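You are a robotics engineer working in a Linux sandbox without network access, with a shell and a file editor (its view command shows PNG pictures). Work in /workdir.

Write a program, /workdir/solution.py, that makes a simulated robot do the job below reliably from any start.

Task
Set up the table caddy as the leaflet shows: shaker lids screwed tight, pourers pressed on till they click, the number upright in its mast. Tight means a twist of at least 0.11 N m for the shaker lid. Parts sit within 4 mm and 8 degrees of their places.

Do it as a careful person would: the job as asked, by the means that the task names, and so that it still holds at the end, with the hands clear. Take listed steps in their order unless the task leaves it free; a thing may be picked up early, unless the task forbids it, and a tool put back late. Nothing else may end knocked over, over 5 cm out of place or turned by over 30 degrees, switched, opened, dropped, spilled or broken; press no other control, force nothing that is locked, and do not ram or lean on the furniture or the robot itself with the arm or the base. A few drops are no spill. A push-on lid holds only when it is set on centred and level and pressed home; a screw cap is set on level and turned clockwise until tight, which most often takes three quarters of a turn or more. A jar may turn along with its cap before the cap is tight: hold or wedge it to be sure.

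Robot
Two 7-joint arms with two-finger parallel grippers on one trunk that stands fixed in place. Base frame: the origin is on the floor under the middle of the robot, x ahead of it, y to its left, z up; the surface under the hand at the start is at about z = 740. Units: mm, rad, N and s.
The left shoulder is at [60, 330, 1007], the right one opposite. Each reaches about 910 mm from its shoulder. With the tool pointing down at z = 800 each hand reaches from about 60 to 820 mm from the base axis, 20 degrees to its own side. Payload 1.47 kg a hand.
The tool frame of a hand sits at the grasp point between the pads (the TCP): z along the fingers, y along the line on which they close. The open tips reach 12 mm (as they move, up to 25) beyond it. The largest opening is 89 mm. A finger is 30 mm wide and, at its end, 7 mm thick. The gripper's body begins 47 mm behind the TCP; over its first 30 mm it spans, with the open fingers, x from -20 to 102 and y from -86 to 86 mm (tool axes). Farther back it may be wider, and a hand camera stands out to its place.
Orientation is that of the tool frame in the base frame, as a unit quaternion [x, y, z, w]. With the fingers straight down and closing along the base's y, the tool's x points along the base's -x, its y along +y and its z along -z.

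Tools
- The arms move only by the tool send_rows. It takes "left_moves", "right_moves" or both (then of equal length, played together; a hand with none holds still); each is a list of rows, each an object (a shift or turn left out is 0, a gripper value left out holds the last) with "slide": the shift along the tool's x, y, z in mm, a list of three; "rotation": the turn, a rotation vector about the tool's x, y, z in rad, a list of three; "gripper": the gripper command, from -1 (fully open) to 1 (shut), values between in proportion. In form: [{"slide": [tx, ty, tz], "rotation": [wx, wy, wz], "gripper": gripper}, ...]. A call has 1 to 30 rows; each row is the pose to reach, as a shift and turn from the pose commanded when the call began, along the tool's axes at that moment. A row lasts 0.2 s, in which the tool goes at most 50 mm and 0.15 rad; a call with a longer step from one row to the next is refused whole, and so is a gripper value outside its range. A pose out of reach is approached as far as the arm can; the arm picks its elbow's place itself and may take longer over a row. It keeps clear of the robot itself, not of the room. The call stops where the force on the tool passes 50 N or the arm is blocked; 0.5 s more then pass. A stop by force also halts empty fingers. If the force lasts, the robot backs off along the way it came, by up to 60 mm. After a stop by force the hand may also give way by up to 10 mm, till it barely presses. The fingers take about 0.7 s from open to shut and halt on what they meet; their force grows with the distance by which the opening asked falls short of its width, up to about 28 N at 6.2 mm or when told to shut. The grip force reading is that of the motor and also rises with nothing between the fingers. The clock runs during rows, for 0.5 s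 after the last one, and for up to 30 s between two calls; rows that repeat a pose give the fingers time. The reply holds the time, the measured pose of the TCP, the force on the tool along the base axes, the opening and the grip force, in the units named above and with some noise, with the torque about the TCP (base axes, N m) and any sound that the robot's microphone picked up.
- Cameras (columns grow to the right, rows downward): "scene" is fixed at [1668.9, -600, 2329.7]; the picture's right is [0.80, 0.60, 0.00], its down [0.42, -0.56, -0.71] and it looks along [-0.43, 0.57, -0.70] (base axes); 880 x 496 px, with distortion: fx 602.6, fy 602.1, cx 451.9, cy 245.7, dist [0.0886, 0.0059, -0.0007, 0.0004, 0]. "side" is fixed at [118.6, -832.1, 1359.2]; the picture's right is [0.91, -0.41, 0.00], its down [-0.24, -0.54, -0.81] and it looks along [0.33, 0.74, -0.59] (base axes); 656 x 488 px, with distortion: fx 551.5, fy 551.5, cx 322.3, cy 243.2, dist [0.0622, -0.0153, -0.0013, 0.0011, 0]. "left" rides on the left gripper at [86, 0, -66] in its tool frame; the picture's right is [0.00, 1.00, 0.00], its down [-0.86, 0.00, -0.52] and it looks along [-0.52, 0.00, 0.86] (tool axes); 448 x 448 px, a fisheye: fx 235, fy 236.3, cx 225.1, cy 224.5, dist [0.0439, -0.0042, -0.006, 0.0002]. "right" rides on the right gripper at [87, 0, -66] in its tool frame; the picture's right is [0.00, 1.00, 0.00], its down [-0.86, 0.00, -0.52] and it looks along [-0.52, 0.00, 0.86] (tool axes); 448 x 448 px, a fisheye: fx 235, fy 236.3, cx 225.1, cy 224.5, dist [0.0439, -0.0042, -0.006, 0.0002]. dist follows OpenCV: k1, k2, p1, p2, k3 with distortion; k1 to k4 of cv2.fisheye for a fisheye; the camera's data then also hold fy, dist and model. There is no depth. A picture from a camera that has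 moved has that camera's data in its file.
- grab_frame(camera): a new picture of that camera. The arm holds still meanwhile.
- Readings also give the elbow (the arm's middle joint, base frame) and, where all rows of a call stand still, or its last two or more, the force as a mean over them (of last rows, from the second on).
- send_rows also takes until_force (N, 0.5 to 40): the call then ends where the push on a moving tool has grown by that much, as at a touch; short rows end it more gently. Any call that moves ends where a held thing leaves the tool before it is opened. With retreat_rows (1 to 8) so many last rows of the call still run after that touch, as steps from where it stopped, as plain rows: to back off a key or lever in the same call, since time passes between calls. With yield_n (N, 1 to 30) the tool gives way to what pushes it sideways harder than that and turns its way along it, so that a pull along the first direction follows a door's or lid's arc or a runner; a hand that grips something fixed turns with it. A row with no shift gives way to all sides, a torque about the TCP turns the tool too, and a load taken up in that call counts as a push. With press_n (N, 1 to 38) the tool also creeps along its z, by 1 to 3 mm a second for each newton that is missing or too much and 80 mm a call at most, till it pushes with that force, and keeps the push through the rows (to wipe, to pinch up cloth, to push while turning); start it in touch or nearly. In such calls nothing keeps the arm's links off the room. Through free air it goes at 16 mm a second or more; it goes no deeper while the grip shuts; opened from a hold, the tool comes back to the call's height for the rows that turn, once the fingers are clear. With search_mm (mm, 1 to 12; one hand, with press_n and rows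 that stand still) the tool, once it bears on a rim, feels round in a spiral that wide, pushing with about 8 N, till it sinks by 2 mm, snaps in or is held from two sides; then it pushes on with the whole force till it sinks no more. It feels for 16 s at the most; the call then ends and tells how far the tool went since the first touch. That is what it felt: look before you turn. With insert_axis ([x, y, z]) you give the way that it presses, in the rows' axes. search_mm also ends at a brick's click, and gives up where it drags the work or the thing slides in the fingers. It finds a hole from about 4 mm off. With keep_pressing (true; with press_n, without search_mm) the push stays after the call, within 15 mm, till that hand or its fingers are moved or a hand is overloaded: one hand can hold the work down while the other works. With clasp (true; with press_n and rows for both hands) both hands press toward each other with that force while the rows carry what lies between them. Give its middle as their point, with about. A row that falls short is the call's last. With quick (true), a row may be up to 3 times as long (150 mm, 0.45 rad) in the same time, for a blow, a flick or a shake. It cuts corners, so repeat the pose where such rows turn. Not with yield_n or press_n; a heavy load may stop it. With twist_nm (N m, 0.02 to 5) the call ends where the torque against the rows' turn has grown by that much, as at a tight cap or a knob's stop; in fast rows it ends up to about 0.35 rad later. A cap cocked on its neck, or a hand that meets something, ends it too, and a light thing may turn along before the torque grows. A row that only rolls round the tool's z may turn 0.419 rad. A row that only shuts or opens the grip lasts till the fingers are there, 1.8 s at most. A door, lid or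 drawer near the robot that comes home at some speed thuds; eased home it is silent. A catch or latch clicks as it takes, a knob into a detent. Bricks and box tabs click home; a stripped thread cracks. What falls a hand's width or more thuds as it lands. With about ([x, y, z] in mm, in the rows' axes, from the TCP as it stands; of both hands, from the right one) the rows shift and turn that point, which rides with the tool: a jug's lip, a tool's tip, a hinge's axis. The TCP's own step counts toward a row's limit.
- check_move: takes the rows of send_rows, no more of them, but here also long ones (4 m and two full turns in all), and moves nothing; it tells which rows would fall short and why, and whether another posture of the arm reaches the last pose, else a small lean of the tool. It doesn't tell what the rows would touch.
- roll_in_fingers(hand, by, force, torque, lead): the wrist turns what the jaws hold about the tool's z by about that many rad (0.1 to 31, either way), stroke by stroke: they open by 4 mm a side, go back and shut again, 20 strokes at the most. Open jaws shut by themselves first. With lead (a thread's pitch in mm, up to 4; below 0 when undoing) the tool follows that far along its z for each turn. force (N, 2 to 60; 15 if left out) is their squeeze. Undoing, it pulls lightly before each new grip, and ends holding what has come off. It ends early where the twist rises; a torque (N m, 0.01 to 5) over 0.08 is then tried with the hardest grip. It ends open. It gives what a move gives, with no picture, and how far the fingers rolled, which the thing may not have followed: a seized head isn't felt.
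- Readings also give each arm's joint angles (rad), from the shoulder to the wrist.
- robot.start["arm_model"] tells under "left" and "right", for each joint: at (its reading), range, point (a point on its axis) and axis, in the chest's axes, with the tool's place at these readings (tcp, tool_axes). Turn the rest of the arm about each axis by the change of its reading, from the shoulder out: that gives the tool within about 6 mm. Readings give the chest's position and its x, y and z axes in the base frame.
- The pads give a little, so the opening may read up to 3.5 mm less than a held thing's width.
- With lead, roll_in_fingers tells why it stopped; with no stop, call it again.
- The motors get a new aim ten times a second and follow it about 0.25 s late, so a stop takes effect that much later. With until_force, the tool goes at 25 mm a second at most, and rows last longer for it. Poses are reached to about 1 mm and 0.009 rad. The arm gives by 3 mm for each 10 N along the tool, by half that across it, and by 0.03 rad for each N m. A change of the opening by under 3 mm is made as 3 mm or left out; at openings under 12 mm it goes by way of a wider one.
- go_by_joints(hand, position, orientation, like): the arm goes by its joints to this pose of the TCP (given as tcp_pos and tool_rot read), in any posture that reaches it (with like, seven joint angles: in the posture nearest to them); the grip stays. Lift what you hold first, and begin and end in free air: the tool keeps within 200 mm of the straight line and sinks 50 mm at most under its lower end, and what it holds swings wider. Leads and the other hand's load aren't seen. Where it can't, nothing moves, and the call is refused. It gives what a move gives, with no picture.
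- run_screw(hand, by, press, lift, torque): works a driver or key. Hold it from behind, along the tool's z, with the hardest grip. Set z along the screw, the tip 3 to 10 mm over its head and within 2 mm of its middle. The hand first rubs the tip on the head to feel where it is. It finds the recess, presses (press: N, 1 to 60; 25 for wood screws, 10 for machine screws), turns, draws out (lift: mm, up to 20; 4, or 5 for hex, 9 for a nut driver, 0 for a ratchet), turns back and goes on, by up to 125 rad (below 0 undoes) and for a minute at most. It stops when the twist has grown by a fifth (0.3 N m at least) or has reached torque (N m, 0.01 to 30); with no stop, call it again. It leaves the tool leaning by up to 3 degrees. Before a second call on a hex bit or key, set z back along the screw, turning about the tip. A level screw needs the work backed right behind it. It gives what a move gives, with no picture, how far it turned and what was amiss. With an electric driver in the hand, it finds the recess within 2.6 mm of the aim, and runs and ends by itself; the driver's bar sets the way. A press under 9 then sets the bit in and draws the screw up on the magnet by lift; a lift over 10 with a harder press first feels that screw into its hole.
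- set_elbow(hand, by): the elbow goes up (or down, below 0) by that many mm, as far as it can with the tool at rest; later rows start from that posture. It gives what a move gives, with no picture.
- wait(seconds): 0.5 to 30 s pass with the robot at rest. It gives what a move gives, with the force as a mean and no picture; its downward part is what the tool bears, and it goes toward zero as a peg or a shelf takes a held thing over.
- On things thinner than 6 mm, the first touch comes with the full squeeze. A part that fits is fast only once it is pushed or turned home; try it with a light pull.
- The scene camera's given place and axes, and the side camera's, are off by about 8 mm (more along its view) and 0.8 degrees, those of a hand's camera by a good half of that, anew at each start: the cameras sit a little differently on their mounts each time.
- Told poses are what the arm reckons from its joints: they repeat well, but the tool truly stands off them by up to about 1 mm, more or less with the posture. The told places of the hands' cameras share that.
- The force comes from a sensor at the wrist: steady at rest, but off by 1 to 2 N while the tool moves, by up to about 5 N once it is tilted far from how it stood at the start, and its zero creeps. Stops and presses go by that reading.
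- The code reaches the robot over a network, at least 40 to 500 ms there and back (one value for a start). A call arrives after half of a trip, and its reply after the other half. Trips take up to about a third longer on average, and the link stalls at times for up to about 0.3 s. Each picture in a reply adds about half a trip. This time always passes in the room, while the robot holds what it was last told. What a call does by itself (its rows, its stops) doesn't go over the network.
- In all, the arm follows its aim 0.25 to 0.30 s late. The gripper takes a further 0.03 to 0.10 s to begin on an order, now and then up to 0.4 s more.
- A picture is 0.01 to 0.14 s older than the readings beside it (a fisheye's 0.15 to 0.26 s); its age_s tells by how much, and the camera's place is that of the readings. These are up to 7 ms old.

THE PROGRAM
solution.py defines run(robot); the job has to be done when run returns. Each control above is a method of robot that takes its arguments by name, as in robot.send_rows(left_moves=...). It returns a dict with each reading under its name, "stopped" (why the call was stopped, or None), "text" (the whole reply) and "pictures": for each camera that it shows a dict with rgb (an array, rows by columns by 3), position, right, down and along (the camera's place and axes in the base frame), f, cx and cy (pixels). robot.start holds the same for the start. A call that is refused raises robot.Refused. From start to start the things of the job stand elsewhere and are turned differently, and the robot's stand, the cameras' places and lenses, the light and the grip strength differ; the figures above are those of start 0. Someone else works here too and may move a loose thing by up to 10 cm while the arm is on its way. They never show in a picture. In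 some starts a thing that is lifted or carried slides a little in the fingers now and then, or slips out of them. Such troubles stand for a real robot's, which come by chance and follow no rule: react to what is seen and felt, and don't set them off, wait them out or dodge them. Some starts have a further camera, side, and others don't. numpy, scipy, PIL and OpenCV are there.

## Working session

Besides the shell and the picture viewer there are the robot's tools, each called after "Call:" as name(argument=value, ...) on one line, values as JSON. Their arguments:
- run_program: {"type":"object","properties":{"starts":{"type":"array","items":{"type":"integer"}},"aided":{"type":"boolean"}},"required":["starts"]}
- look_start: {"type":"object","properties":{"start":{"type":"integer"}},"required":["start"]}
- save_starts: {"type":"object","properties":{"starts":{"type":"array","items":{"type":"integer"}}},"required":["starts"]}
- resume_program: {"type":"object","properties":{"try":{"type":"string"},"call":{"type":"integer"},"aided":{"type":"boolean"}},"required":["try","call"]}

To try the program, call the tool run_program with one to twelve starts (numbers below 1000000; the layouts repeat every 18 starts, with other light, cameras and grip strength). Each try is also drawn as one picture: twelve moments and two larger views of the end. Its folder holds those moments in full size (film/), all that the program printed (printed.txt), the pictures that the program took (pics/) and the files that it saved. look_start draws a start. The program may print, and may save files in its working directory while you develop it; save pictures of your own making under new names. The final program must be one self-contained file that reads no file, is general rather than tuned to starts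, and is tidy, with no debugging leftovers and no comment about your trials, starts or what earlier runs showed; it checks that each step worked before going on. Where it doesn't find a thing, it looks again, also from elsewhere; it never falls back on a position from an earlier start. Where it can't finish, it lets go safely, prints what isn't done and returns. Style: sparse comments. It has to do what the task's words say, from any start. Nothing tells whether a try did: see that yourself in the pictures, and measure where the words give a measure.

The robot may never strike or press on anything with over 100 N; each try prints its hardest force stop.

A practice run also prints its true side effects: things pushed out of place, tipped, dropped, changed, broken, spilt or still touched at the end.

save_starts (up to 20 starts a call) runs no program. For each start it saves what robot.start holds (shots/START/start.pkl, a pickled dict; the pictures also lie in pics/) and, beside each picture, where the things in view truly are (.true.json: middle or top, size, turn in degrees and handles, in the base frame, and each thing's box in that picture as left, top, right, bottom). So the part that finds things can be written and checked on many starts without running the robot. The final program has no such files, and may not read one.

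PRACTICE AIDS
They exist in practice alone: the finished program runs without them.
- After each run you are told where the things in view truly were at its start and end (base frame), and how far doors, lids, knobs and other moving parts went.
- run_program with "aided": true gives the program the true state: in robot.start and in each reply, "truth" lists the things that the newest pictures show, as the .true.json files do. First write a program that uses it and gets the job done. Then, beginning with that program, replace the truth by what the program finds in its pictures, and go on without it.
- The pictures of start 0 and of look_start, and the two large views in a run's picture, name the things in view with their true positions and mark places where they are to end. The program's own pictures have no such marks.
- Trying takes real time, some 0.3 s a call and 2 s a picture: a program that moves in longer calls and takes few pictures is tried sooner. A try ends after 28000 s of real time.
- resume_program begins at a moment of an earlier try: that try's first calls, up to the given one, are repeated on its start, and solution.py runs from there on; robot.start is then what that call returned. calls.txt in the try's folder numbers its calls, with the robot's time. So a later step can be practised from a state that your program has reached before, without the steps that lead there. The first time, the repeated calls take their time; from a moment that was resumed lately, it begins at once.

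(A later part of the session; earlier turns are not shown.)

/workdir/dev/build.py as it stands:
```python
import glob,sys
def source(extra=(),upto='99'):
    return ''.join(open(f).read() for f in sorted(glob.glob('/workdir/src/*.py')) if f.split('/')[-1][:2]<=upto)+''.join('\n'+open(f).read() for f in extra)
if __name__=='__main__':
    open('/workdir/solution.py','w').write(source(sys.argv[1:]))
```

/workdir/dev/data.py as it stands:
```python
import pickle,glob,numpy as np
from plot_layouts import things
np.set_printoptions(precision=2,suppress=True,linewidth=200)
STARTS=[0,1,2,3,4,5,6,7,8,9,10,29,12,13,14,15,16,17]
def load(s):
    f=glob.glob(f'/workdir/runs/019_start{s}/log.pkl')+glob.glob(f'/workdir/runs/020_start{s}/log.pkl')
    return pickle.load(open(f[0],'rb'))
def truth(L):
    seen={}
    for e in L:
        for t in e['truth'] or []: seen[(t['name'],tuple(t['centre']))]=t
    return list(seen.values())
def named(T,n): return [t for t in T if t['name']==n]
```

```bash
cd /workdir && ./n.sh 043 | cut -c1-600; grep -h 'stock\|calibrate' runs/043_start164/notes.txt | cut -c1-420; cat dev/f.py; cat src/20_view.py src/25_fit.py
```

```text
--- /workdir/runs/043_start164
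[70 86s] not found: lid, lid, lid;[134 194s] not found: mast, lid, lid;[198 303s] not found: mast;[262 412s] not found: lid, lid;[326 517s] not found: mast, lid, lid;[390 622s] not found: mast, lid;[454 729s] not found: lid, lid;[518 835s] not found: lid, lid;[521 870s] end real 1262;
--- /workdir/runs/043_start166
[411 721s] == restage pourer ;[472 815s] == restage pourer ;[588 997s] == inspect;[604 1018s] end real 1474;
--- /workdir/runs/043_start167
[402 686s] == restage pourer ;[421 718s] the pourer slipped out of the hand;[484 796s] == restage pourer ;[545 901s] == restage pourer ;[686 1117s] == inspect;[702 1137s] end real 1593;
--- /workdir/runs/043_start168
[484 818s] == restage pourer ;[618 1030s] == inspect;[637 1054s] end real 1545;
--- /workdir/runs/043_start170
[555 913s] == restage pourer ;[683 1116s] == inspect;[706 1148s] end real 1679;
--- /workdir/runs/043_start171
[80 132s] Lost the cheese is not where it was;[524 896s] == restage pourer ;[599 1005s] == restage pourer ;[750 1236s] == inspect;[768 1260s] end real 1784;
--- /workdir/runs/043_start172
[154 242s] Lost the lid is not where it was;[530 852s] == restage pourer ;[676 1073s] == inspect;[692 1092s] end real 1564;
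--- /workdir/runs/043_start173
[342 619s] == restage lid ;[554 983s] == restage pourer ;[679 1188s] == inspect;[697 1214s] end real 1717;
[39 50s] calibrate [-0.6  0.5  5.3 -0.1  0.5  0.2] [579.1  43.5   0.1] [0.22, 0.22, 0.2, 0.33, 0.32, 0.33]
[70 86s] calibrate [  5.9 -12.4  -7.9  -2.1  -2.5   0.5] [586.3  38.3   0. ] [0.51, 0.51, 0.36, 0.45, 0.38, 0.61]
[70 86s] stock ['lid', 'lid', 'lid'] caddy(579,44) shelf(1236,18) cabinet(206,-902) leaflet(810,-0) holder(721,-298) chili(623,349) vinegar(753,165) pourer/90(734,-82) cheese(564,-152) herbs(652,-143) oil(704,273) mast*(713,-254) card*(728,-337) pourer/90(548,-251)
[134 194s] stock ['mast', 'lid', 'lid'] caddy(579,44) shelf(1236,18) cabinet(206,-902) leaflet(810,-0) holder(722,-300) card*(728,-339) chili(623,349) vinegar(752,165) lid(606,-366) cheese(563,-155) herbs(652,-143) oil(704,273) pourer/90(551,-259) pourer/116(724,-83)
[198 303s] stock ['mast'] caddy(579,43) shelf(1236,18) cabinet(206,-902) leaflet(810,-0) holder(720,-299) card*(726,-338) chili(623,349) lid(605,-363) pourer/116(544,-259) cheese(563,-154) herbs(653,-144) vinegar(753,164) oil(704,273) lid(501,-414) lid(504,-322) pourer/90(731,-91)
[262 412s] stock ['lid', 'lid'] caddy(579,44) shelf(1236,18) cabinet(206,-902) leaflet(810,-0) holder(721,-299) card*(728,-338) chili(623,349) lid(606,-364) pourer/90(734,-82) herbs(652,-143) cheese(564,-153) vinegar(752,165) oil(704,273) mast*(713,-254) pourer/90(549,-250)
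[326 517s] stock ['mast', 'lid', 'lid'] caddy(579,43) shelf(1236,18) cabinet(206,-902) leaflet(810,-0) holder(722,-299) card*(728,-339) chili(623,349) vinegar(753,164) lid(607,-366) cheese(563,-155) herbs(652,-145) oil(704,272) pourer/90(552,-255) pourer/90(734,-83)
[390 622s] stock ['mast', 'lid'] caddy(579,43) shelf(1236,18) cabinet(206,-902) leaflet(810,-0) holder(720,-298) card*(726,-337) chili(623,349) lid(604,-363) pourer/116(546,-251) cheese(563,-154) herbs(652,-144) oil(704,273) vinegar(753,165) lid(501,-413) pourer(736,-90)
[454 729s] stock ['lid', 'lid'] caddy(579,44) shelf(1236,18) cabinet(206,-902) leaflet(810,-0) holder(721,-298) card*(728,-337) chili(623,349) lid(606,-364) pourer/90(734,-82) cheese(563,-155) herbs(653,-144) vinegar(753,165) oil(704,273) mast*(713,-254) pourer/116(548,-250)
[518 835s] stock ['lid', 'lid'] caddy(579,44) shelf(1236,18) cabinet(206,-902) leaflet(810,-0) holder(722,-300) card*(728,-339) mast*(715,-255) chili(623,349) vinegar(753,165) lid(607,-366) cheese(563,-154) herbs(652,-144) oil(704,273) pourer/90(551,-259) pourer/116(738,-81)
from h import *
def rdir(r): return sorted(glob.glob(f'/workdir/runs/{r}*'))[0]
def _all(f):
    f=open(f,'rb'); L=[]
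    while f.peek(1): L+=pickle.load(f)
    return L
def load_run(r):
    d=rdir(r); L=sum((_all(f) for f in sorted(glob.glob(d+'/log*.pkl'))),[]); F=pickle.load(open(d+'/fits.pkl','rb')); return L,F
def rview(L,i):
    e=L[i]; v=mkview(e,{e['cam']:e['mount']}); v.white=e['white']; v.index=i; return v
def scene_of(f):
    sc=Scene(); sc.things=[Thing(*t) for t in f['things']]; t=Thing(f['name'],f['kind'],*f['start']); sc.things.append(t); return sc,t
def showfit(L,f,size=200,zoom=2,raw=False,pos=None,fr=None):
    v=rview(L,f['view']); pos=f['position'] if pos is None else pos; fr=f['frame'] if fr is None else fr
    e=placed(shape_of(f["kind"],Thing("",f["kind"],pos,fr).pitch)((v.eye-pos)@fr),pos,fr); sc,t=scene_of(f); ok=~sc.hidden(t)(e[:,0],v)&v.colours(e[:,0])[1]
    return crop(v,e[:,0].mean(0),size,zoom,[] if raw else [(e[ok,0],(255,0,255)),(e[~ok,0],(0,160,255))])
if __name__=='__main__':
    r,size,zoom,cols,*idx=sys.argv[1:]; L,F=load_run(r); ims=[]
    for i in idx:
        raw=i.endswith('r'); k=int(i.rstrip('r')); ims.append(label(showfit(L,F[k],int(size),int(zoom),raw),f"{k} {F[k]['name']} {F[k]['score']:.2f}"))
    mont(ims,int(cols))


# ---------------------------------------------------------------- pictures

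def fingertip(opening):
    return np.sqrt(55 ** 2 - (opening / 2 - 9) ** 2) - 30


def finger_prisms(opening):
    """Corners of the convex pieces of both fingers, in tool axes."""
    pad = [(0, 0), (7.5, 0), (7.5, -38), (0, -38)]
    back = [(7, -12), (13, -12), (22, -42), (0, -52), (0, -38)]
    link = [(0, -45), (22, -38), (42, -54), (42, -76), (-12, -76)]
    return [np.array([(x, side * (opening / 2 + y), fingertip(opening) + z) for y, z in piece for x in (-15, 15)])
            for piece in (pad, back, link) for side in (-1, 1)]


class View:
    """A picture of a hand's fisheye, with the geometry to measure in it."""

    def __init__(self, picture, tcp, tool, opening, mount):
        self.rgb = picture['rgb'].astype(np.float32)
        self.white = np.ones(3, np.float32)
        self.tcp, self.tool = tcp, tool
        frame = np.array([picture['right'], picture['down'], picture['along']], float).T
        self.told = np.array(picture['position'], float), Rotation.from_matrix(frame).as_matrix()
        self.focal = np.array([picture['f'], picture['fy']])
        self.centre = np.array([picture['cx'], picture['cy']])
        self.dist = np.array(picture['dist'])
        self.correct(mount)
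        self.free = np.zeros(self.rgb.shape[:2], np.uint8)
        cv2.circle(self.free, tuple(self.centre.astype(int).tolist()), 236, 1, -1)
        self.free[:3] = self.free[:, :3] = self.free[:, -3:] = self.free[352:] = 0
        for corners in finger_prisms(opening):
            hull = cv2.convexHull(self.project(tcp + corners @ tool.T).astype(np.int32))
            cv2.fillConvexPoly(self.free, hull, 0)
            cv2.polylines(self.free, [hull], True, 0, 18)

    def correct(self, mount):
        """Applies the camera's mounting error: a shift in mm and a turn in hundredths of a rad."""
        place, frame = self.told
        self.eye = place + frame @ mount[:3]
        self.frame = frame @ Rotation.from_rotvec(mount[3:] / 100).as_matrix()

    def project(self, points):
        q = (points - self.eye) @ self.frame
        off = np.hypot(q[..., 0], q[..., 1]) + 1e-9
        angle = np.minimum(np.arctan2(off, q[..., 2]), 1.45)
        bent = angle * np.polyval(np.r_[self.dist[::-1], 1], angle ** 2)
        return q[..., :2] * (bent / off)[..., None] * self.focal + self.centre

    def read(self, pixels):
        """Colours at these pixels, with the counter as white, and whether the gripper leaves them free."""
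        grid = pixels.reshape(-1, pixels.shape[-2], 2).astype(np.float32)
        colour = cv2.remap(self.rgb, grid, None, cv2.INTER_CUBIC) / self.white
        free = cv2.remap(self.free, grid, None, cv2.INTER_NEAREST) > 0
        return np.maximum(colour, 0).reshape(*pixels.shape[:-1], 3), free.reshape(pixels.shape[:-1])

    def colours(self, points):
        return self.read(self.project(points))

    def counter_colours(self):
        x, y = np.meshgrid(*[np.arange(-240, 241, 12.0) + middle for middle in self.eye[:2] - 50 * self.tool[:2, 0]])
        colour, free = self.colours(np.dstack([x, y, np.full_like(x, TABLE)]))
        colour = colour[free] * self.white if free.any() else self.rgb.reshape(-1, 3)
        low, high = np.percentile(colour.sum(1), (50, 85))
        return colour[(colour.sum(1) >= low) & (colour.sum(1) <= high)]

    def balance(self, tint):
        self.white = (tint * np.median(self.counter_colours() / tint)).astype(np.float32)


def ring(radius, z=0.0, centre=(0, 0), step=3.0):
    """Points and tangents of a level circle."""
    angle = np.linspace(0, 2 * PI, max(12, int(2 * PI * radius / step)), endpoint=False)
    return np.stack([np.array([*centre, z]) + radius * heading(angle), heading(angle + PI / 2)], 1)


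def line(start, end, step=3.0):
    start, end = np.array(start, float), np.array(end, float)
    length = np.linalg.norm(end - start)
    count = max(2, int(length / step))
    points = start + np.outer((np.arange(count) + 0.5) / count, end - start)
    return np.stack([points, np.tile((end - start) / length, (count, 1))], 1)


def oblong(length, width, z=0.0, centre=(0, 0), step=3.0):
    corners = [(centre[0] + a * length / 2, centre[1] + b * width / 2, z)
               for a, b in ((1, 1), (-1, 1), (-1, -1), (1, -1))]
    return np.vstack([line(a, b, step) for a, b in zip(corners, corners[1:] + corners[:1])])


def placed(edges, position, frame):
    return edges @ frame.T + np.array([position, np.zeros(3)])


class Plan:
    """The pictures laid over each other on a level plane; what lies in that plane stays sharp."""

    def __init__(self, views, z, low, high, step=2.0):
        x, y = np.meshgrid(np.arange(low[0], high[0], step), np.arange(low[1], high[1], step))
        self.step, self.points = step, np.dstack([x, y, np.full_like(x, z)])
        self.layers, self.weight, edges = [], 0, 0
        for view in views:
            colour, free = view.colours(self.points)
            rise = np.maximum(view.eye[2] - z, 1) / np.linalg.norm(self.points - view.eye, axis=2)
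            weight = ndimage.minimum_filter(free, 5) * np.clip((rise - 0.45) / 0.35, 0, 1).astype(np.float32)
            smooth = cv2.GaussianBlur(np.log(colour + 0.15), (0, 0), 0.8)
            slope = np.gradient(smooth, axis=1) + 1j * np.gradient(smooth, axis=0)
            edges += weight * (slope ** 2).sum(2) / ((np.abs(slope) ** 2).sum(2) + 0.05 ** 2)
            self.layers.append((colour.astype(np.float16), weight.astype(np.float16)))
            self.weight += weight
        self.edges = edges / (self.weight + 0.5)

    def share(self, test):
        """For each cell, the share of the pictures in which its colour passes the test."""
        return sum(test(colour.astype(np.float32)) * weight.astype(np.float32) for colour, weight in self.layers) / (self.weight + 0.3)

    def stamp(self, points, values):
        size = int(np.abs(points[:, :2]).max() / self.step) + 2
        cells = np.round(points[:, :2] / self.step).astype(int) + size
        kernel = np.zeros((2 * size + 1, 2 * size + 1), np.float32)
        np.add.at(kernel, (cells[:, 1], cells[:, 0]), values / len(points))
        return kernel

    def mean(self, layer, points, values=1.0):
        return cv2.filter2D(layer.astype(np.float32), -1, self.stamp(points, values), borderType=cv2.BORDER_CONSTANT)

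    def match(self, edges):
        """How well the edges in the plane follow this outline, for each place of it."""
        way = -(edges[:, 1, 0] + 1j * edges[:, 1, 1]) ** 2
        return self.mean(self.edges.real, edges[:, 0], way.real) + self.mean(self.edges.imag, edges[:, 0], way.imag)

    def peaks(self, score, count, apart):
        score = score.copy()
        for _ in range(count):
            cell = np.unravel_index(np.argmax(score), score.shape)
            yield cell, score[cell]
            score[np.linalg.norm(self.points - self.points[cell], axis=2) < apart] = -np.inf


# ---------------------------------------------------------------- fitting outlines to pictures

class Trace:
    """The contrast across each point of an outline, within so many pixels of where it is expected."""

    STEP = 0.5

    def __init__(self, view, edges, reach, hidden=None):
        self.at = view.project(edges[:, 0])
        along = view.project(edges[:, 0] + edges[:, 1]) - self.at
        along /= np.linalg.norm(along, axis=1, keepdims=True) + 1e-9
        self.normal = along[:, ::-1] * [1, -1]
        self.offsets = np.arange(-reach, reach + 0.1, self.STEP)
        across = self.at[:, None] + self.offsets[:, None] * self.normal[:, None]
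        colour, free = view.read(np.array([across + side * along[:, None] for side in (-1.5, 0, 1.5)]))
        colour = colour.mean(0)
        slope = ndimage.gaussian_filter1d(colour, 1.5, axis=1, order=1, mode='nearest') / self.STEP
        level = ndimage.gaussian_filter1d(colour.mean(2), 5, axis=1, mode='nearest') + 0.15
        self.size = np.linalg.norm(slope, axis=2)
        self.free = free[1] & ~hidden(edges[:, 0], view)[:, None] if hidden else free[1]
        self.strength = self.free * self.size / (self.size + 0.07 * level)
        self.seen = self.free[:, len(self.offsets) // 2]

    def support(self, shifts):
        """Sum of the contrast met when the points are shifted by so many pixels (points by trials)."""
        ridge = self.strength - 0.6 * ndimage.uniform_filter1d(self.strength, 13, axis=1, mode='nearest')
        cells = np.clip(np.rint((shifts - self.offsets[0]) / self.STEP).astype(int), 0, len(self.offsets) - 1)
        return np.take_along_axis(np.where(self.free, ridge, 0.1), cells, 1).sum(0)

    def nearest(self, within):
        """Offset and weight of the best edge near each point."""
        left, here, right = self.size[:, :-2], self.size[:, 1:-1], self.size[:, 2:]
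        nearness = np.clip(1 - (self.offsets[1:-1] / within) ** 2, 0, 1)
        merit = (here > left) * (here >= right) * self.strength[:, 1:-1] * nearness
        rows, best = np.arange(len(merit)), merit.argmax(1)
        left, here, right = left[rows, best], here[rows, best], right[rows, best]
        fraction = np.clip(0.5 * (left - right) / np.minimum(left - 2 * here + right, -1e-9), -1, 1)
        return self.offsets[best + 1] + fraction * self.STEP, merit[rows, best] ** 2


@dataclass
class Fit:
    values: np.ndarray
    score: float
    seen: float
    position: np.ndarray
    frame: np.ndarray


def fit(views, shape, pose, start, span, hidden=None):
    """Moves a shape, standing at pose(values), onto the edges of the pictures, within start +- span."""
    values, span = np.array(start, float), np.array(span, float)

    def trace(reach=None):
        position, frame = pose(values)
        nudged = [pose(values + nudge) for nudge in np.diag(span / 100)]
        traces, slopes = [], []
        for view in views:
            local = shape((view.eye - position) @ frame)
            edges = placed(local, position, frame)
            moved = np.stack([view.project(p + local[:, 0] @ f.T) - view.project(edges[:, 0]) for p, f in nudged], 2) * 100
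            wide = reach or min(np.ceil(np.percentile(np.linalg.norm(moved, axis=1).sum(1), 90)) + 4, 70)
            traces.append(Trace(view, edges, wide, hidden))
            slopes.append(np.einsum('nik,ni->nk', moved, traces[-1].normal))
        return traces, slopes

    traces, slopes = trace()
    counts = np.clip(np.percentile(np.abs(np.vstack(slopes)), 85, axis=0) / 0.7, 1, 12000 ** (1 / len(span)) / 2)
    trials = np.stack(np.meshgrid(*[np.linspace(-1, 1, 2 * int(n) + 1) for n in counts]), -1).reshape(-1, len(span))
    support = [sum(t.support(s @ some.T) for t, s in zip(traces, slopes)) for some in np.array_split(trials, len(trials) // 1500 + 1)]
    values += span * trials[np.hstack(support).argmax()]
    for within in (3.0, 2.0, 1.5, 1.5):
        traces, slopes = trace(6)
        offsets, weights = np.hstack([t.nearest(within) for t in traces])
        slope = np.vstack(slopes)
        values += span * np.linalg.solve(slope.T * weights @ slope + 2 * np.eye(len(span)), slope.T * weights @ offsets)
    seen = np.hstack([t.seen for t in traces])
    return Fit(values, np.sqrt(weights).sum() / max(seen.sum(), 15), seen.mean() * len(views), *pose(values))
```

```bash
cd /workdir && cat src/35_find.py
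```

```text
# ---------------------------------------------------------------- finding things

def redness(colour):
    return np.log((colour[..., 0] + 0.05) / (colour[..., 1] + 0.05))


def yellowness(colour):
    return np.log((colour[..., 1] + 0.05) / (colour[..., 2] + 0.05))


def black(colour):
    return (colour.max(-1) < 0.45) & (np.abs(redness(colour)) < 0.2)


def showing(views, point):
    return [view for view in views if view.colours(point[None])[1].all()] or views


def nearest_views(views, point, count=5):
    point = np.array(point, float)
    return sorted(showing(views, point), key=lambda view: np.linalg.norm((view.eye - point) * [1, 1, 0.5]))[:count]


def jar_name(views, jar, kind):
    """Tells a jar by the colour of its label, in the pictures that face it best."""
    radius, heights = {'shaker': (24, (26, 29, 43, 46)), 'cruet': (21, (37, 40, 61, 64))}[kind]
    middle = jar.position + np.mean(heights) * jar.frame[:, 2]

    def size(view):
        eye = (view.eye - middle) @ jar.frame
        return np.hypot(*eye[:2]) / (eye @ eye)

    samples = [np.zeros((1, 3))]
    for view in sorted(showing(views, middle), key=size)[-5:]:
        eye = (view.eye - middle) @ jar.frame
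        near_side = radius * heading(np.arctan2(eye[1], eye[0]) + np.linspace(-0.7, 0.7, 9))
        colour, free = view.colours(jar.position + np.vstack([near_side + z * UP for z in heights]) @ jar.frame.T)
        samples.append(colour[free])
    colour = np.median(np.vstack(samples), 0)
    red, yellow, light = redness(colour), yellowness(colour), colour.mean()
    if kind == 'cruet':
        return 'oil' if yellow > 0.6 else 'vinegar' if red > 0.25 and light < 0.42 else None
    return 'chili' if red > 0.4 else 'herbs' if red < -0.16 else 'cheese' if light > 0.36 and yellow < 0.3 else None


def share(views, found, points, test):
    """The share of a thing's points whose colour passes the test."""
    colours = (view.colours(found.position + points @ found.frame.T) for view in views)
    passed = np.hstack([test(colour)[free] for colour, free in colours])
    return passed.sum() / max(len(passed), 1)


def name_of(views, found, kind):
    """What a thing of this kind is by its colours; None if they do not suit it."""
    if kind in JARS:
        return jar_name(views, found, kind)
    if kind == 'mast':
        post = line((0, 0, 10), (0, 0, 135))[:, 0]
        return kind if share(nearest_views(views, found.position), found, post, black) > 0.5 else None
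    if kind == 'card':
        bands = [line((-26, y, 55), (26, y, 55))[:, 0] for y in (-2.5, -1.5, 1.5, 2.5)]
        red = max(share([view], found, band, lambda colour: redness(colour) > 0.2)
                  for view in nearest_views(views, found.position) for band in bands)
        return kind if red > 0.5 else None
    return kind


def hole_depth(views, found):
    """How much darker a lid's holes are than the metal on both sides of them."""
    holes = np.array([(*hole, 18.3) for hole in LID_HOLES])
    around = holes + 4.2 * heading(np.arange(6) * PI / 3)[:, None]
    depths = []
    for view in views:
        colour, free = view.colours(found.position + np.vstack([holes[None], around]) @ found.frame.T)
        shade = np.log(colour.mean(2) + 0.1)
        depths += list(((shade[1:4] + shade[4:]).min(0) / 2 - shade[0])[free.all(0)])
    return np.median(depths) if len(depths) > 5 else 0.0


def fit_lid(views, pose, start, span, hidden=None):
    """Fits a lid whose turn is the last of the values; the score includes the darkness of its holes."""
    fits = [fit(views, lid_shape, pose, [*start, turn * DEG], [*span, 8 * DEG], hidden) for turn in (-15, 0, 15)]
    for found in fits:
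        found.score += np.clip(2 * hole_depth(views, found) - 0.2, -0.3, 0.15)
    return max(fits, key=score_of)


def fit_pourer(views, place, span):
    fits = [fit(views, pourer_shape, resting('pourer'), place, (span, span))]
    for pose in resting('pourer', 90), resting('pourer', 116):
        turned = [fit(views, pourer_shape, pose, [*place, turn * PI / 4], (span, span, PI / 8)) for turn in range(8)]
        found = fit(views, pourer_shape, pose, max(turned, key=score_of).values, (2, 2, 6 * DEG))
        past_tip = fit(views, lambda eye: flanks([(2.5, 50), (2.5, 75)], eye), pose, found.values, (1.5, 1.5, DEG))
        fits.append(replace(found, score=found.score + min(0.25 - past_tip.score, 0)))
    best = max(fits, key=score_of)
    best.score += min(share(views, best, ring(7, 8)[:, 0], black) - 0.6, 0)
    return best


def score_of(found):
    return found.score


def best_turn(plan, yaws, score, count=1):
    best, best_yaw = -np.inf, 0.0
    for yaw in yaws:
        scores = score(spin(yaw))
        best, best_yaw = np.maximum(best, scores), np.where(scores > best, yaw, best_yaw)
    return [np.r_[plan.points[cell][:2], best_yaw[cell]] for cell, _ in plan.peaks(best, count, 40)]


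def turns_from(before):
    """The yaws to try for a thing; one that was seen before is not turned end for end."""
    return before.yaw + np.arange(-90, 90, 3) * DEG if before else np.arange(0, 360, 3) * DEG


def find_caddy(views, area, before=None):
    plan = Plan(views, CADDY_TOP, *area, 3.0)
    wood = plan.share(lambda c: (redness(c) > 0.12) & (redness(c) < 0.6) & (yellowness(c) > 0))
    yellow = plan.share(lambda c: yellowness(c) > 0.4)
    inside = np.vstack([oblong(210 - 2 * k, 140 - 2 * k)[:, 0] for k in (5, 15, 30)])
    outside, tag = oblong(245, 175)[:, 0], line((-88, 4, 0), (-48, 4, 0))[:, 0]
    return best_turn(plan, turns_from(before), lambda turn: (
        plan.match(CADDY_RIM @ turn.T) + 0.15 * plan.mean(yellow, tag @ turn.T)
        + 0.4 * (plan.mean(wood, inside @ turn.T) - plan.mean(wood, outside @ turn.T))))[0]


def find_holder(views, area, taken, before=None):
    """The holder's x axis runs from the mast to the card."""
    dark = Plan(views, TABLE + 146, *area).share(black)
    rim, card = (Plan(views, TABLE + z, *area) for z in (22, 67))
    free, laden = ~taken(rim.points), 0.0 if before else 0.5
    bar, around = oblong(60, 6, centre=(-45, 0))[:, 0], oblong(96, 40, centre=(-45, 0))[:, 0]
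    places = best_turn(rim, turns_from(before), lambda turn: free * (
        rim.match(oblong(160, 50) @ turn.T) + laden * card.match(oblong(60, 3, centre=(40, 0)) @ turn.T)
        + laden * (rim.mean(dark, bar @ turn.T) - rim.mean(dark, around @ turn.T))), 5 if before else 1)
    return max((fit(nearest_views(views, [*place[:2], TABLE]), holder_shape, standing(TABLE), place, (6, 6, 4 * DEG))
                for place in places), key=score_of)


def find_corner(views, area):
    """The counter's near right corner."""
    plan = Plan(views, TABLE, *area, 4.0)
    x, y = plan.points[0, :, 0], plan.points[:, 0, 1]
    front = x[np.argmax(plan.edges.real[y > -450].mean(0) * (x < 560))]
    end = y[np.argmin(plan.edges.real[:, (x > front) & (x < front + 350)].mean(1) * (y < -450))]
    return np.array([front, end, TABLE])


def find_leaflet(views, area):
    plan = Plan(views, TABLE, *area, 4.0)
    paper = plan.share(lambda c: (yellowness(c) < -0.05) & (c.mean(-1) > 0.55))
    edge, behind, before = (line((-200, y, 0), (200, y, 0)) for y in (0, 20, -20))
    ends = np.vstack([line((x, 10, 0), (x, 40, 0))[:, 0] for x in (-225, 225)])
    places = best_turn(plan, np.arange(-120, -59, 2) * DEG, lambda turn: (
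        plan.match(edge @ turn.T) + plan.mean(paper, behind[:, 0] @ turn.T) - plan.mean(paper, before[:, 0] @ turn.T)
        - 0.2 * plan.mean(paper, ends @ turn.T)), 3)
    return max((fit(views, leaflet_shape, leaning, place, (8, 30, 2 * DEG)) for place in places), key=score_of)


def find_loose(views, area, kind, taken):
    """Jars, lids or pourers on the counter as (name, fit); taken tells which places other things fill."""
    plan = Plan(views, TABLE + (66.4 if kind in JARS else 15), *area)
    if kind == 'cruet':
        score = (plan.match(ring(21.1)) + Plan(views, TABLE + 83, *area).match(ring(12.4))) / 2
    elif kind == 'pourer':
        light = plan.share(lambda c: c.mean(-1) > 0.5)
        score = plan.mean(plan.share(black), round_body((2, 0), (5, 0), (8, 0))) + plan.mean(light, ring(28)[:, 0]) - 1
    else:
        score = plan.match(ring(18.3 if kind == 'shaker' else 22.7))
    found = []
    for cell, strength in plan.peaks(np.where(taken(plan.points), -1, score), 7, 30):
        place = plan.points[cell][:2]
        near = nearest_views(views, plan.points[cell], 4)
        if kind == 'lid':
            best = fit_lid(near[:3], standing(TABLE), place, (4, 4))
        elif kind == 'pourer':
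            best = fit_pourer(near, place, 5)
        else:
            best = fit(near, SHAPES[kind], standing(TABLE), place, (6, 6))
        found.append((name_of(views, best, kind), replace(best, score=0.7 * best.score + 0.3 * strength)))
    return found


def find_fallen(views, area, kind, taken):
    """Like find_loose, for the rests in which a part only ends up by falling."""
    found = []
    for pitch in [pitch for pitch in RESTS[kind] if pitch or kind in FLAT]:
        pose, shape = resting(kind, pitch), shape_of(kind, pitch)
        position, frame = pose(np.zeros(3))
        outline = placed(shape(((TABLE + 600) * UP - position) @ frame), position, frame)
        middle = outline[:, 0, 0].mean()
        outline[:, 0, 0] -= middle
        plan = Plan(views, np.percentile(outline[:, 0, 2], 25 if pitch == 90 else 75), *area)
        free = ~taken(plan.points)
        yaws = np.arange(0, 360 if pitch < 180 else 1, 7.5) * DEG
        for x, y, yaw in best_turn(plan, yaws, lambda turn: free * plan.match(outline @ turn.T), 9):
            near = nearest_views(views, (x, y, TABLE + 20), 4)
            ways = [(yaw, 0)]
            if pitch == 90:
                ways = product(yaw + np.arange(4) * PI / 2, [0]) if kind == 'card' else product((yaw, yaw + PI), (-13, 0, 13))
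            fits = [fit(near, shape, pose, [x, y, way] + (shift - middle) * heading(way), (7, 7, 9 * DEG)) for way, shift in ways]
            best = max(fits, key=lambda one: one.score + (kind == 'card' and bool(name_of(near, one, kind))))
            if not taken(best.position + GRIP_HEIGHT[kind] * best.frame[:, 2]):
                plainness = 0.15 if kind == 'lid' and pitch == 90 else 0.06
                best.score = best.score * min(best.seen / 1.5, 1) - plainness
                found.append((name_of(views, best, kind), best))
    return found


def calibrate(views, caddy):
    """One camera's mounting error from its pictures of the caddy, with the caddy's place and each picture's misfit."""
    mount, pose = np.zeros(6), standing(TABLE)
    for view in views:
        view.correct(mount)
    places = [fit([view], caddy_shape, pose, caddy, (18, 18, 3 * DEG)).values for view in views]
    for within in (3.0, 2.0, 1.5):
        marks = []
        for view, (position, frame) in zip(views, map(pose, places)):
            local = caddy_shape((view.eye - position) @ frame)
            trace = Trace(view, placed(local, position, frame), 6)
            offsets, weights = trace.nearest(within)
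            marks.append((local[:, 0], trace.at + offsets[:, None] * trace.normal, trace.normal * np.sqrt(weights)[:, None]))

        def misfits(values):
            position, frame = pose(values[:3])
            for view, (points, pixels, normals) in zip(views, marks):
                view.correct(values[3:])
                yield ((view.project(position + points @ frame.T) - pixels) * normals).sum(1)

        solved = least_squares(lambda v: np.hstack([*misfits(v), v[3:] / [8, 8, 8, 1.4, 1.4, 1.4]]),
                               np.r_[caddy, mount], loss='soft_l1', f_scale=0.2, x_scale=[1, 1, 0.01] + [1] * 6).x
        caddy, mount = solved[:3], solved[3:]
        left_over = [np.sqrt((m ** 2).sum() / max((mark[2] ** 2).sum(), 1)) for m, mark in zip(misfits(solved), marks)]
        places = [caddy] * len(views)
    return mount, caddy, left_over
```

```bash
cd /workdir && for f in runs/0{36,38,40,41,43}_*/notes.txt; do echo -n "${f:5:12} "; grep -h 'calibrate' $f | cut -d' ' -f4- | tr -s ' ' | tr '\n' '|'; echo; done | grep '\[' | cut -c1-230; cat dev/h.py | head -60
```

```text
036_start100 [-0.9 0.9 3.9 0.6 1.1 0. ] [513.4 -76.8 3.5] [0.18, 0.25, 0.18, 0.25, 0.3, 0.35]|[ 0.5 2.5 -8.3 0.3 0.6 -0.1] [513.4 -76.3 3.5] [0.21, 0.17, 0.2, 0.2, 0.25, 0.31]|
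036_start101 [-0.8 -0.3 3.8 -0.3 -1.3 0.3] [690.6 -72.3 1.6] [0.14, 0.17, 0.19, 0.28, 0.28, 0.4]|[ -0.3 1.4 -17.2 -0.1 -1. -0.3] [691.1 -72. 1.6] [0.2, 0.18, 0.19, 0.22, 0.3, 0.26]|
036_start102 [1.3 2.7 1.5 0.2 0.6 0.4] [ 580.8 -134.4 4.8] [0.16, 0.19, 0.21, 0.22, 0.28, 0.32]|[ 1.3 -4.1 4.4 -0.1 -0.2 -0.3] [ 581.2 -135.6 4.8] [0.18, 0.21, 0.19, 0.28, 0.29, 0.34]|
036_start103 [-5.2 2.3 6.8 -0.5 -0.2 0.5] [669.3 115.8 1.6] [0.15, 0.16, 0.2, 0.19, 0.15, 0.24]|[ 2.2 5.5 -7.5 -0.6 0.6 0.1] [668.5 116.8 1.6] [0.15, 0.19, 0.31, 0.2, 0.41, 0.48]|
036_start104 [-3.5 -0.6 -8. -0.1 0.5 0.1] [659.8 -37.3 4.9] [0.15, 0.15, 0.14, 0.26, 0.32, 0.41]|[ 5.7 0.3 -10.7 0. -1.1 -0.9] [661.6 -37.7 4.9] [0.19, 0.17, 0.26, 0.18, 0.29, 0.3]|
036_start105 [ 2. -1.4 10.5 0.1 -0.6 -0.7] [454.8 -55.6 4.6] [0.16, 0.17, 0.22, 0.26, 0.24, 0.41]|[-0.4 1.1 -2.4 -0.2 -0. -0.2] [454.4 -55.7 4.6] [0.17, 0.16, 0.15, 0.26, 0.3, 0.27]|
036_start106 [-3.1 1.2 -3.7 0.5 -0. -0.8] [ 524.9 -140.3 4.7] [0.18, 0.21, 0.22, 0.3, 0.35, 0.61]|[-3.8 1.3 -2.5 -0.4 -0. -0.1] [ 524.8 -142. 4.7] [0.21, 0.19, 0.17, 0.26, 0.2, 0.18]|
036_start107 [ 0.4 -2.3 -3.8 -0.6 -0.9 -0.3] [651. -30.9 4.6] [0.17, 0.21, 0.23, 0.34, 0.36, 0.44]|[ 1.9 5.7 -1.5 -0.2 0.7 -0.4] [651.5 -30.4 4.6] [0.18, 0.18, 0.2, 0.21, 0.33, 0.31]|
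036_start108 [ 0.8 0.4 -2.7 -0.3 0.1 0.6] [ 349.2 -108.6 3. ] [0.21, 0.22, 0.23, 0.28, 0.34, 0.39]|[ 0.2 3.3 1.9 -0.1 -0.1 0.6] [ 349. -108.3 3. ] [0.24, 0.24, 0.24, 0.22, 0.19, 0.29]|
036_start109 [-1.1 -0.4 3.3 -0.4 0.2 -0.4] [630.1 -35.2 4.7] [0.24, 0.17, 0.19, 0.24, 0.21, 0.41]|[-0.5 5.4 -1.2 0.4 -0. 0. ] [629.2 -35.9 4.7] [0.2, 0.2, 0.19, 0.3, 0.36, 0.35]|
036_start110 [ 0.5 0.7 3.7 0.4 -0.4 -0.8] [579.8 44.1 0.1] [0.16, 0.17, 0.13, 0.21, 0.21, 0.28]|[-3.3 6. 2. -0.1 -0. 0.7] [580. 44.2 0.1] [0.19, 0.22, 0.21, 0.16, 0.26, 0.28]|
036_start111 [-0.2 -1.3 -2.7 0.8 0.6 -0.2] [498.1 -47.4 1.5] [0.14, 0.13, 0.11, 0.18, 0.25, 0.42]|[-1.5 2.9 0.9 -0.2 -0.7 -0.2] [498.3 -47.5 1.5] [0.18, 0.14, 0.14, 0.26, 0.28, 0.44]|
038_start112 [-4.5 2.6 -3.8 -0. -0.3 0.1] [420. -40.7 3.7] [0.18, 0.22, 0.17, 0.21, 0.27, 0.3]|[ 1.3 2.1 -0.8 0.4 0.3 0. ] [419.2 -39.9 3.7] [0.2, 0.24, 0.17, 0.27, 0.33, 0.35]|
038_start119 [ 0.6 0.5 -4.3 0.6 -0.4 -0.1] [689.7 -71.6 1.6] [0.14, 0.18, 0.21, 0.32, 0.36, 0.43]|[ 1.6 -1.7 -2.9 -0.2 -0.4 0.8] [690.5 -71.8 1.6] [0.2, 0.2, 0.18, 0.17, 0.28, 0.22]|
038_start120 [ 1.9 1.4 -0.2 0.4 0.1 0.7] [ 581.4 -136.3 4.8] [0.19, 0.22, 0.25, 0.23, 0.3, 0.35]|[ 0.8 5.8 1. -0.3 -0.6 0. ] [ 581.7 -135. 4.8] [0.16, 0.19, 0.18, 0.21, 0.24, 0.26]|
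038_start121 [-3.1 -2.9 -6.1 0.2 -0.4 0.6] [668.9 116.2 1.6] [0.18, 0.15, 0.22, 0.18, 0.17, 0.21]|[-1.8 3.6 7.8 -0.1 0.5 -0.6] [668.2 117.2 1.6] [0.16, 0.17, 0.27, 0.19, 0.38, 0.4]|
038_start122 [ 0.6 -4.7 0.6 0.9 0. -0.6] [659.1 -39. 4.9] [0.17, 0.16, 0.2, 0.24, 0.35, 0.37]|[ 1.3 0.3 -1.4 -0. -1. 0.2] [661.4 -37.9 4.9] [0.19, 0.16, 0.23, 0.17, 0.31, 0.23]|
038_start126 [-5.5 0.6 -0.2 0.2 -0.2 0.1] [ 348.6 -108.5 3. ] [0.21, 0.2, 0.2, 0.24, 0.28, 0.33]|[ 1. -0.4 -2.1 -0.2 0. -0.5] [ 349. -108.2 3. ] [0.24, 0.24, 0.2, 0.26, 0.25, 0.31]|
040_start137 [ 0.5 1.6 0.6 -1. -1.1 -0.4] [689.8 -73.1 1.6] [0.17, 0.31, 0.18, 0.17, 0.4, 0.31]|[ 7.3 -1. 7. 0.9 0.1 -0.9] [690.6 -71. 1.6] [0.23, 0.53, 0.19, 0.44, 0.63, 0.37]|
040_start138 [ 0.7 -3.3 3. 0.2 0.8 0.3] [ 581.4 -134.8 4.8] [0.23, 0.42, 0.25, 0.26, 0.3, 0.46]|[ 0.2 -3.5 -7.8 -0.6 -0.7 -0.5] [ 580.8 -135.1 4.8] [0.17, 0.24, 0.17, 0.19, 0.29, 0.31]|
040_start139 [-1.7 -1. 0.3 -0.5 0. 0.6] [669.1 117.4 1.6] [0.23, 0.36, 0.3, 0.2, 0.24, 0.5]|[ 3.8 5.4 -7.1 0.2 -0.6 0.6] [669.6 117. 1.6] [0.19, 0.28, 0.27, 0.25, 0.48, 0.65]|
040_start140 [-1.2 -2.5 8.8 0.7 0.1 0. ] [660.2 -37.9 4.9] [0.18, 0.22, 0.17, 0.18, 0.24, 0.35]|[ 2.2 -2.4 4.9 -1. 0.2 -0.4] [662.2 -38.3 4.9] [0.22, 0.34, 0.24, 0.21, 0.43, 0.37]|
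040_start143 [ 2.6 -5.4 -3.4 -0. 0.2 -0.2] [651.5 -30.3 4.6] [0.17, 0.2, 0.21, 0.19, 0.24, 0.32]|[-1. 1.4 -1.1 -0. 0.3 -0. ] [651.8 -30.5 4.6] [0.15, 0.17, 0.2, 0.27, 0.37, 0.35]|
040_start144 [ 1.4 -0.1 -6.4 0.6 0.8 0. ] [ 348.1 -107.8 3. ] [0.22, 0.27, 0.23, 0.28, 0.35, 0.31]|[ 5. -0.4 -0.7 -0.6 -0.1 0.7] [ 350.7 -107.4 3. ] [0.27, 0.26, 0.29, 0.19, 0.24, 0.31]|
040_start145 [-1.4 -6.6 5.1 -0. -1. 0. ] [630.4 -36.4 4.7] [0.21, 0.23, 0.15, 0.17, 0.19, 0.35]|[ 4.3 1.7 1.5 0.4 0.1 -0.4] [630.3 -36.3 4.7] [0.18, 0.25, 0.16, 0.24, 0.28, 0.35]|
041_start146 [-3.9 -4.2 6.4 -0.4 -0.7 -0.7] [581.1 44.4 0.1] [0.19, 0.26, 0.17, 0.22, 0.25, 0.38]|[ 3.1 2.1 -0.6 0.9 0.2 0.3] [580.2 43.6 0.1] [0.18, 0.24, 0.21, 0.3, 0.41, 0.46]|
041_start147 [-1.1 -2. -2.9 -0.1 -0.6 -0.2] [498.2 -47.8 1.5] [0.19, 0.22, 0.15, 0.18, 0.21, 0.41]|[ 1.6 2.7 -1.4 0.5 -0.7 0.4] [498. -48.3 1.5] [0.2, 0.19, 0.15, 0.27, 0.33, 0.45]|
041_start148 [-4.2 2.9 9.3 -0.2 0.4 0.7] [419. -40.4 3.7] [0.17, 0.14, 0.18, 0.22, 0.26, 0.31]|[ 1.8 1.1 -1. 0.3 -0.3 0.1] [419.7 -39.6 3.7] [0.2, 0.25, 0.2, 0.26, 0.33, 0.36]|
041_start149 [-2.4 4.9 -4.9 -1.3 -0. -0.8] [528.5 -34.6 6.2] [0.21, 0.16, 0.21, 0.19, 0.2, 0.3]|[ 9. -0.9 -7.4 -0.7 0.1 0.6] [528.3 -34.1 6.2] [0.19, 0.18, 0.17, 0.25, 0.31, 0.35]|
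041_start150 [ -0.9 1.8 -11.5 -0.6 0.7 -0.2] [641.9 -27. 4.8] [0.16, 0.23, 0.14, 0.22, 0.26, 0.48]|[ -0.4 -0.6 -10.2 -0.8 0.7 -1.2] [641.8 -27. 4.7] [0.2, 0.2, 0.21, 0.32, 0.36, 0.54]|
041_start151 [-3.1 -0.9 6.9 0.3 0.3 -0.1] [555.7 10.3 2.7] [0.2, 0.24, 0.18, 0.21, 0.2, 0.33]|[-0.1 1.6 0.5 -0.2 -0.3 -0.8] [553.6 11.5 2.7] [0.27, 0.23, 0.22, 0.24, 0.37, 0.31]|
041_start152 [-2.5 -2.8 8.1 0.3 -0.4 -0.8] [643.9 12.8 3.2] [0.14, 0.14, 0.13, 0.22, 0.26, 0.35]|[ 0.6 2.1 -5.6 -0.6 0.5 -0.1] [643.8 13.5 3.2] [0.17, 0.21, 0.18, 0.21, 0.32, 0.37]|
041_start153 [-0.1 6.1 -1.6 -0.8 -0.1 -0. ] [671.7 -42.5 4.7] [0.18, 0.39, 0.17, 0.21, 0.28, 0.33]|[-0.2 -2.8 -7.4 0. 0. 0.1] [672.4 -41.6 4.7] [0.21, 0.15, 0.24, 0.26, 0.45, 0.41]|
041_start154 [-2.9 4.3 3.3 -0. 0.4 -0.1] [514. -77.1 3.6] [0.21, 0.67, 0.18, 0.23, 0.25, 0.29]|[ -0.2 2.2 -13.1 0.4 0.7 0.1] [513.7 -76.6 3.5] [0.24, 0.6, 0.21, 0.24, 0.33, 0.32]|
041_start155 [ 4.7 -0.2 -1.3 1.1 -0.3 -0.1] [691. -72.3 1.6] [0.14, 0.15, 0.18, 0.19, 0.24, 0.32]|[ 3.2 4.4 2. 0.3 0.7 -0.1] [691.3 -72. 1.6] [0.18, 0.15, 0.18, 0.28, 0.38, 0.32]|
041_start159 [ 0.8 -0.6 1.2 -1.1 -0.6 -0.1] [455.7 -54.8 4.6] [0.18, 0.26, 0.19, 0.22, 0.19, 0.35]|[ 4.2 2.5 -8. -0.1 -0.6 0.6] [456.3 -55.3 4.6] [0.17, 0.2, 0.16, 0.21, 0.25, 0.26]|
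041_start160 [ 2.9 0.7 2.8 0. -0.3 -0.3] [ 525.5 -141.8 4.7] [0.21, 0.23, 0.28, 0.22, 0.24, 0.36]|[ 1.2 2. -6.2 -0.5 0.6 -0.6] [ 525.2 -142.2 4.7] [0.19, 0.21, 0.19, 0.27, 0.28, 0.3]|
043_start164 [-0.6 0.5 5.3 -0.1 0.5 0.2] [579.1 43.5 0.1] [0.22, 0.22, 0.2, 0.33, 0.32, 0.33]|[ 5.9 -12.4 -7.9 -2.1 -2.5 0.5] [586.3 38.3 0. ] [0.51, 0.51, 0.36, 0.45, 0.38, 0.61]|
043_start166 [-5. 3.5 1.2 -0.9 -0.5 -0.1] [418.9 -39.9 3.7] [0.16, 0.21, 0.18, 0.34, 0.41, 0.52]|[ 3.2 5.8 -7.7 -0.4 -0.3 -0.6] [418.6 -39.3 3.7] [0.19, 0.23, 0.21, 0.23, 0.27, 0.28]|
043_start167 [-2. 6.2 6.6 -0. -0.5 -0.4] [527.9 -35.8 6.2] [0.19, 0.21, 0.18, 0.24, 0.3, 0.46]|[-0.5 -1.2 -3.3 0.1 0. 1.1] [528.6 -35.4 6.2] [0.19, 0.15, 0.2, 0.25, 0.31, 0.54]|
043_start168 [-5.8 -0. -2.3 -0.4 0.3 0.8] [641.8 -27.2 4.7] [0.22, 0.29, 0.16, 0.25, 0.24, 0.46]|[ 3. -1.9 -2.2 -0.4 0.3 0.2] [641.7 -27.8 4.7] [0.18, 0.19, 0.2, 0.22, 0.24, 0.32]|
043_start170 [4.5 0.6 5. 0.1 0.4 1.1] [644.2 12.8 3.2] [0.16, 0.15, 0.16, 0.25, 0.3, 0.35]|[ 2.6 6.9 4.9 0.5 -0.3 0.6] [643.5 11.9 3.2] [0.17, 0.27, 0.2, 0.28, 0.28, 0.42]|
043_start171 [-1.9 -0.9 2.2 -0.5 0.7 -0.6] [672.2 -40.9 4.7] [0.19, 0.54, 0.17, 0.26, 0.38, 0.41]|[-3.1 -0.2 2. -0.3 -0.9 -0. ] [672.1 -41.2 4.7] [0.23, 0.21, 0.21, 0.26, 0.27, 0.5]|
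043_start172 [ 4.4 2.7 -6.4 -0.8 -0.4 -1.3] [514.2 -77.2 3.6] [0.2, 0.38, 0.21, 0.24, 0.27, 0.34]|[-0.6 0.2 1.8 -0.6 -0.3 -1.2] [514.2 -76.5 3.6] [0.24, 0.37, 0.24, 0.23, 0.28, 0.37]|
043_start173 [-2.4 -0.3 3. -0.4 0.9 -0.4] [691.1 -71.5 1.6] [0.24, 0.33, 0.21, 0.17, 0.22, 0.26]|[ -0.7 6.6 -14.5 -0.9 1.2 1.1] [690.5 -72.1 1.6] [0.16, 0.19, 0.18, 0.23, 0.3, 0.29]|
import sys,time,pickle,glob
sys.path.insert(0,'/workdir/dev')
from build import source
from data import *
open('/tmp/sol.py','w').write(source()); sys.path.insert(0,'/tmp')
from sol import *
import sol
def mkview(e,mount=None):
    h=e['cam']; s=e['state']
    v=View(e['pic'],np.array(s[h+'_tcp_pos'],float),Rotation.from_quat(s[h+'_tool_rot']).as_matrix(),s[h+'_grip_width'],np.zeros(6) if mount is None else mount[h]); v.hand=h; v.tag=e['tag']; v.truth=e.get('truth')
    return v
def rload(r): return pickle.load(open(glob.glob(f'/workdir/runs/{r}*')[0]+'/log.pkl','rb'))
def whiten(vs):
    for h in('left','right'):
        g=[v for v in vs if v.hand==h]
        if not g: continue
        c=np.vstack([v.counter_colours() for v in g]); tint=np.median(c/c.mean(1,keepdims=True),0)
        for v in g: v.balance(tint)
def mont(ims,cols,name='a',scale=1):
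    ims=[np.clip(i,0,255).astype(np.uint8) for i in ims]; ims=[np.dstack([i]*3) if i.ndim==2 else i for i in ims]
    H=max(i.shape[0] for i in ims);W=max(i.shape[1] for i in ims)
    ims=[cv2.copyMakeBorder(np.ascontiguousarray(i),0,H-i.shape[0]+2,0,W-i.shape[1]+2,cv2.BORDER_CONSTANT) for i in ims]
    while len(ims)%cols: ims.append(np.zeros_like(ims[0]))
    im=np.vstack([np.hstack(ims[i:i+cols]) for i in range(0,len(ims),cols)])
    if scale!=1: im=cv2.resize(im,None,fx=scale,fy=scale,interpolation=cv2.INTER_AREA if scale<1 else cv2.INTER_CUBIC)
    cv2.imwrite(f'/workdir/v/{name}.png',im[...,::-1])
def top(a): return np.ascontiguousarray(a.swapaxes(0,1)[::-1,::-1])
def label(im,t):
    im=np.ascontiguousarray(np.clip(im,0,255).astype(np.uint8)); cv2.putText(im,str(t),(3,12),0,.45,(0,255,255),1); return im
def survey(s):
    M=pickle.load(open('/workdir/dev/mounts.pkl','rb'))[s]; L=load(s); vs=[mkview(e,M) for e in L[2:]]; whiten(vs); return vs,truth(L)
def crop(v,P,size=50,zoom=4,draw=()):
    c=v.project(np.array(P,float)); A=np.array([[zoom,0,size*zoom/2-zoom*c[0]],[0,zoom,size*zoom/2-zoom*c[1]]])
    im=np.clip(cv2.warpAffine(v.rgb/v.white*165,A,(size*zoom,size*zoom),flags=cv2.INTER_CUBIC),0,255).astype(np.uint8)
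    for pts,col in draw:
        for u in v.project(pts)@A[:,:2].T+A[:,2]: cv2.circle(im,(int(u[0]*8),int(u[1]*8)),8,col,-1,cv2.LINE_AA,3)
    return im[::-1,::-1]
def gn(views,outline,p,scale,wi=(4,3,2,2,1.5,1.5,1.5,1.5),damp=.3):
    p=np.array(p,float); scale=np.array(scale,float)
    for w in wi:
        J=[];O=[];Wt=[]
        for v in views:
            e,seen=outline(p,v); t=Trace(v,e,7); o,wt=t.nearest(w); wt=wt*seen
            J.append(np.stack([((v.project(outline(p+d,v)[0][:,0])-t.at)*t.normal).sum(1)*100 for d in np.diag(scale/100)],1)); O.append(o); Wt.append(wt)
        J=np.vstack(J);O=np.hstack(O);Wt=np.hstack(Wt); p+=scale*np.linalg.solve(J.T*Wt@J+damp*np.eye(len(p)),J.T*Wt@O)
    return p,np.sqrt((Wt*O**2).sum()/Wt.sum())
def views0(r,idx):
    M=pickle.load(open('/workdir/dev/mounts_ba.pkl','rb'))[0]; L=rload(r); vs=[mkview(L[i],M) for i in idx]
    for v in vs: v.balance(np.float32([174,148,119.5] if v.hand=='left' else [151,124,100]))
    return vs
def shown(v,o,P,size=130,zoom=3):
    e,seen=o; return crop(v,P,size,zoom,[(e[seen,0],(255,0,255))])
def rg(r,z,n,whole,pos,eye,c=(0,0),F=np.eye(3)):
    a=np.linspace(0,2*PI,n,endpoint=False); e=np.stack([np.array([*c,z])+r*heading(a),heading(a+PI/2)],1); f=facing(e,(eye-pos)@F); return placed(e,pos,F),(f if whole>0 else ~f if whole<0 else f|True)
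cat=lambda parts:(np.vstack([a for a,b in parts]),np.hstack([b for a,b in parts]))
def drawn(v,shape,pos,F,size=130,zoom=3,c=None):
    e=placed(shape((v.eye-pos)@F),pos,F); return crop(v,e[:,0].mean(0) if c is None else c,size,zoom,[(e[:,0],(255,0,255))])
```

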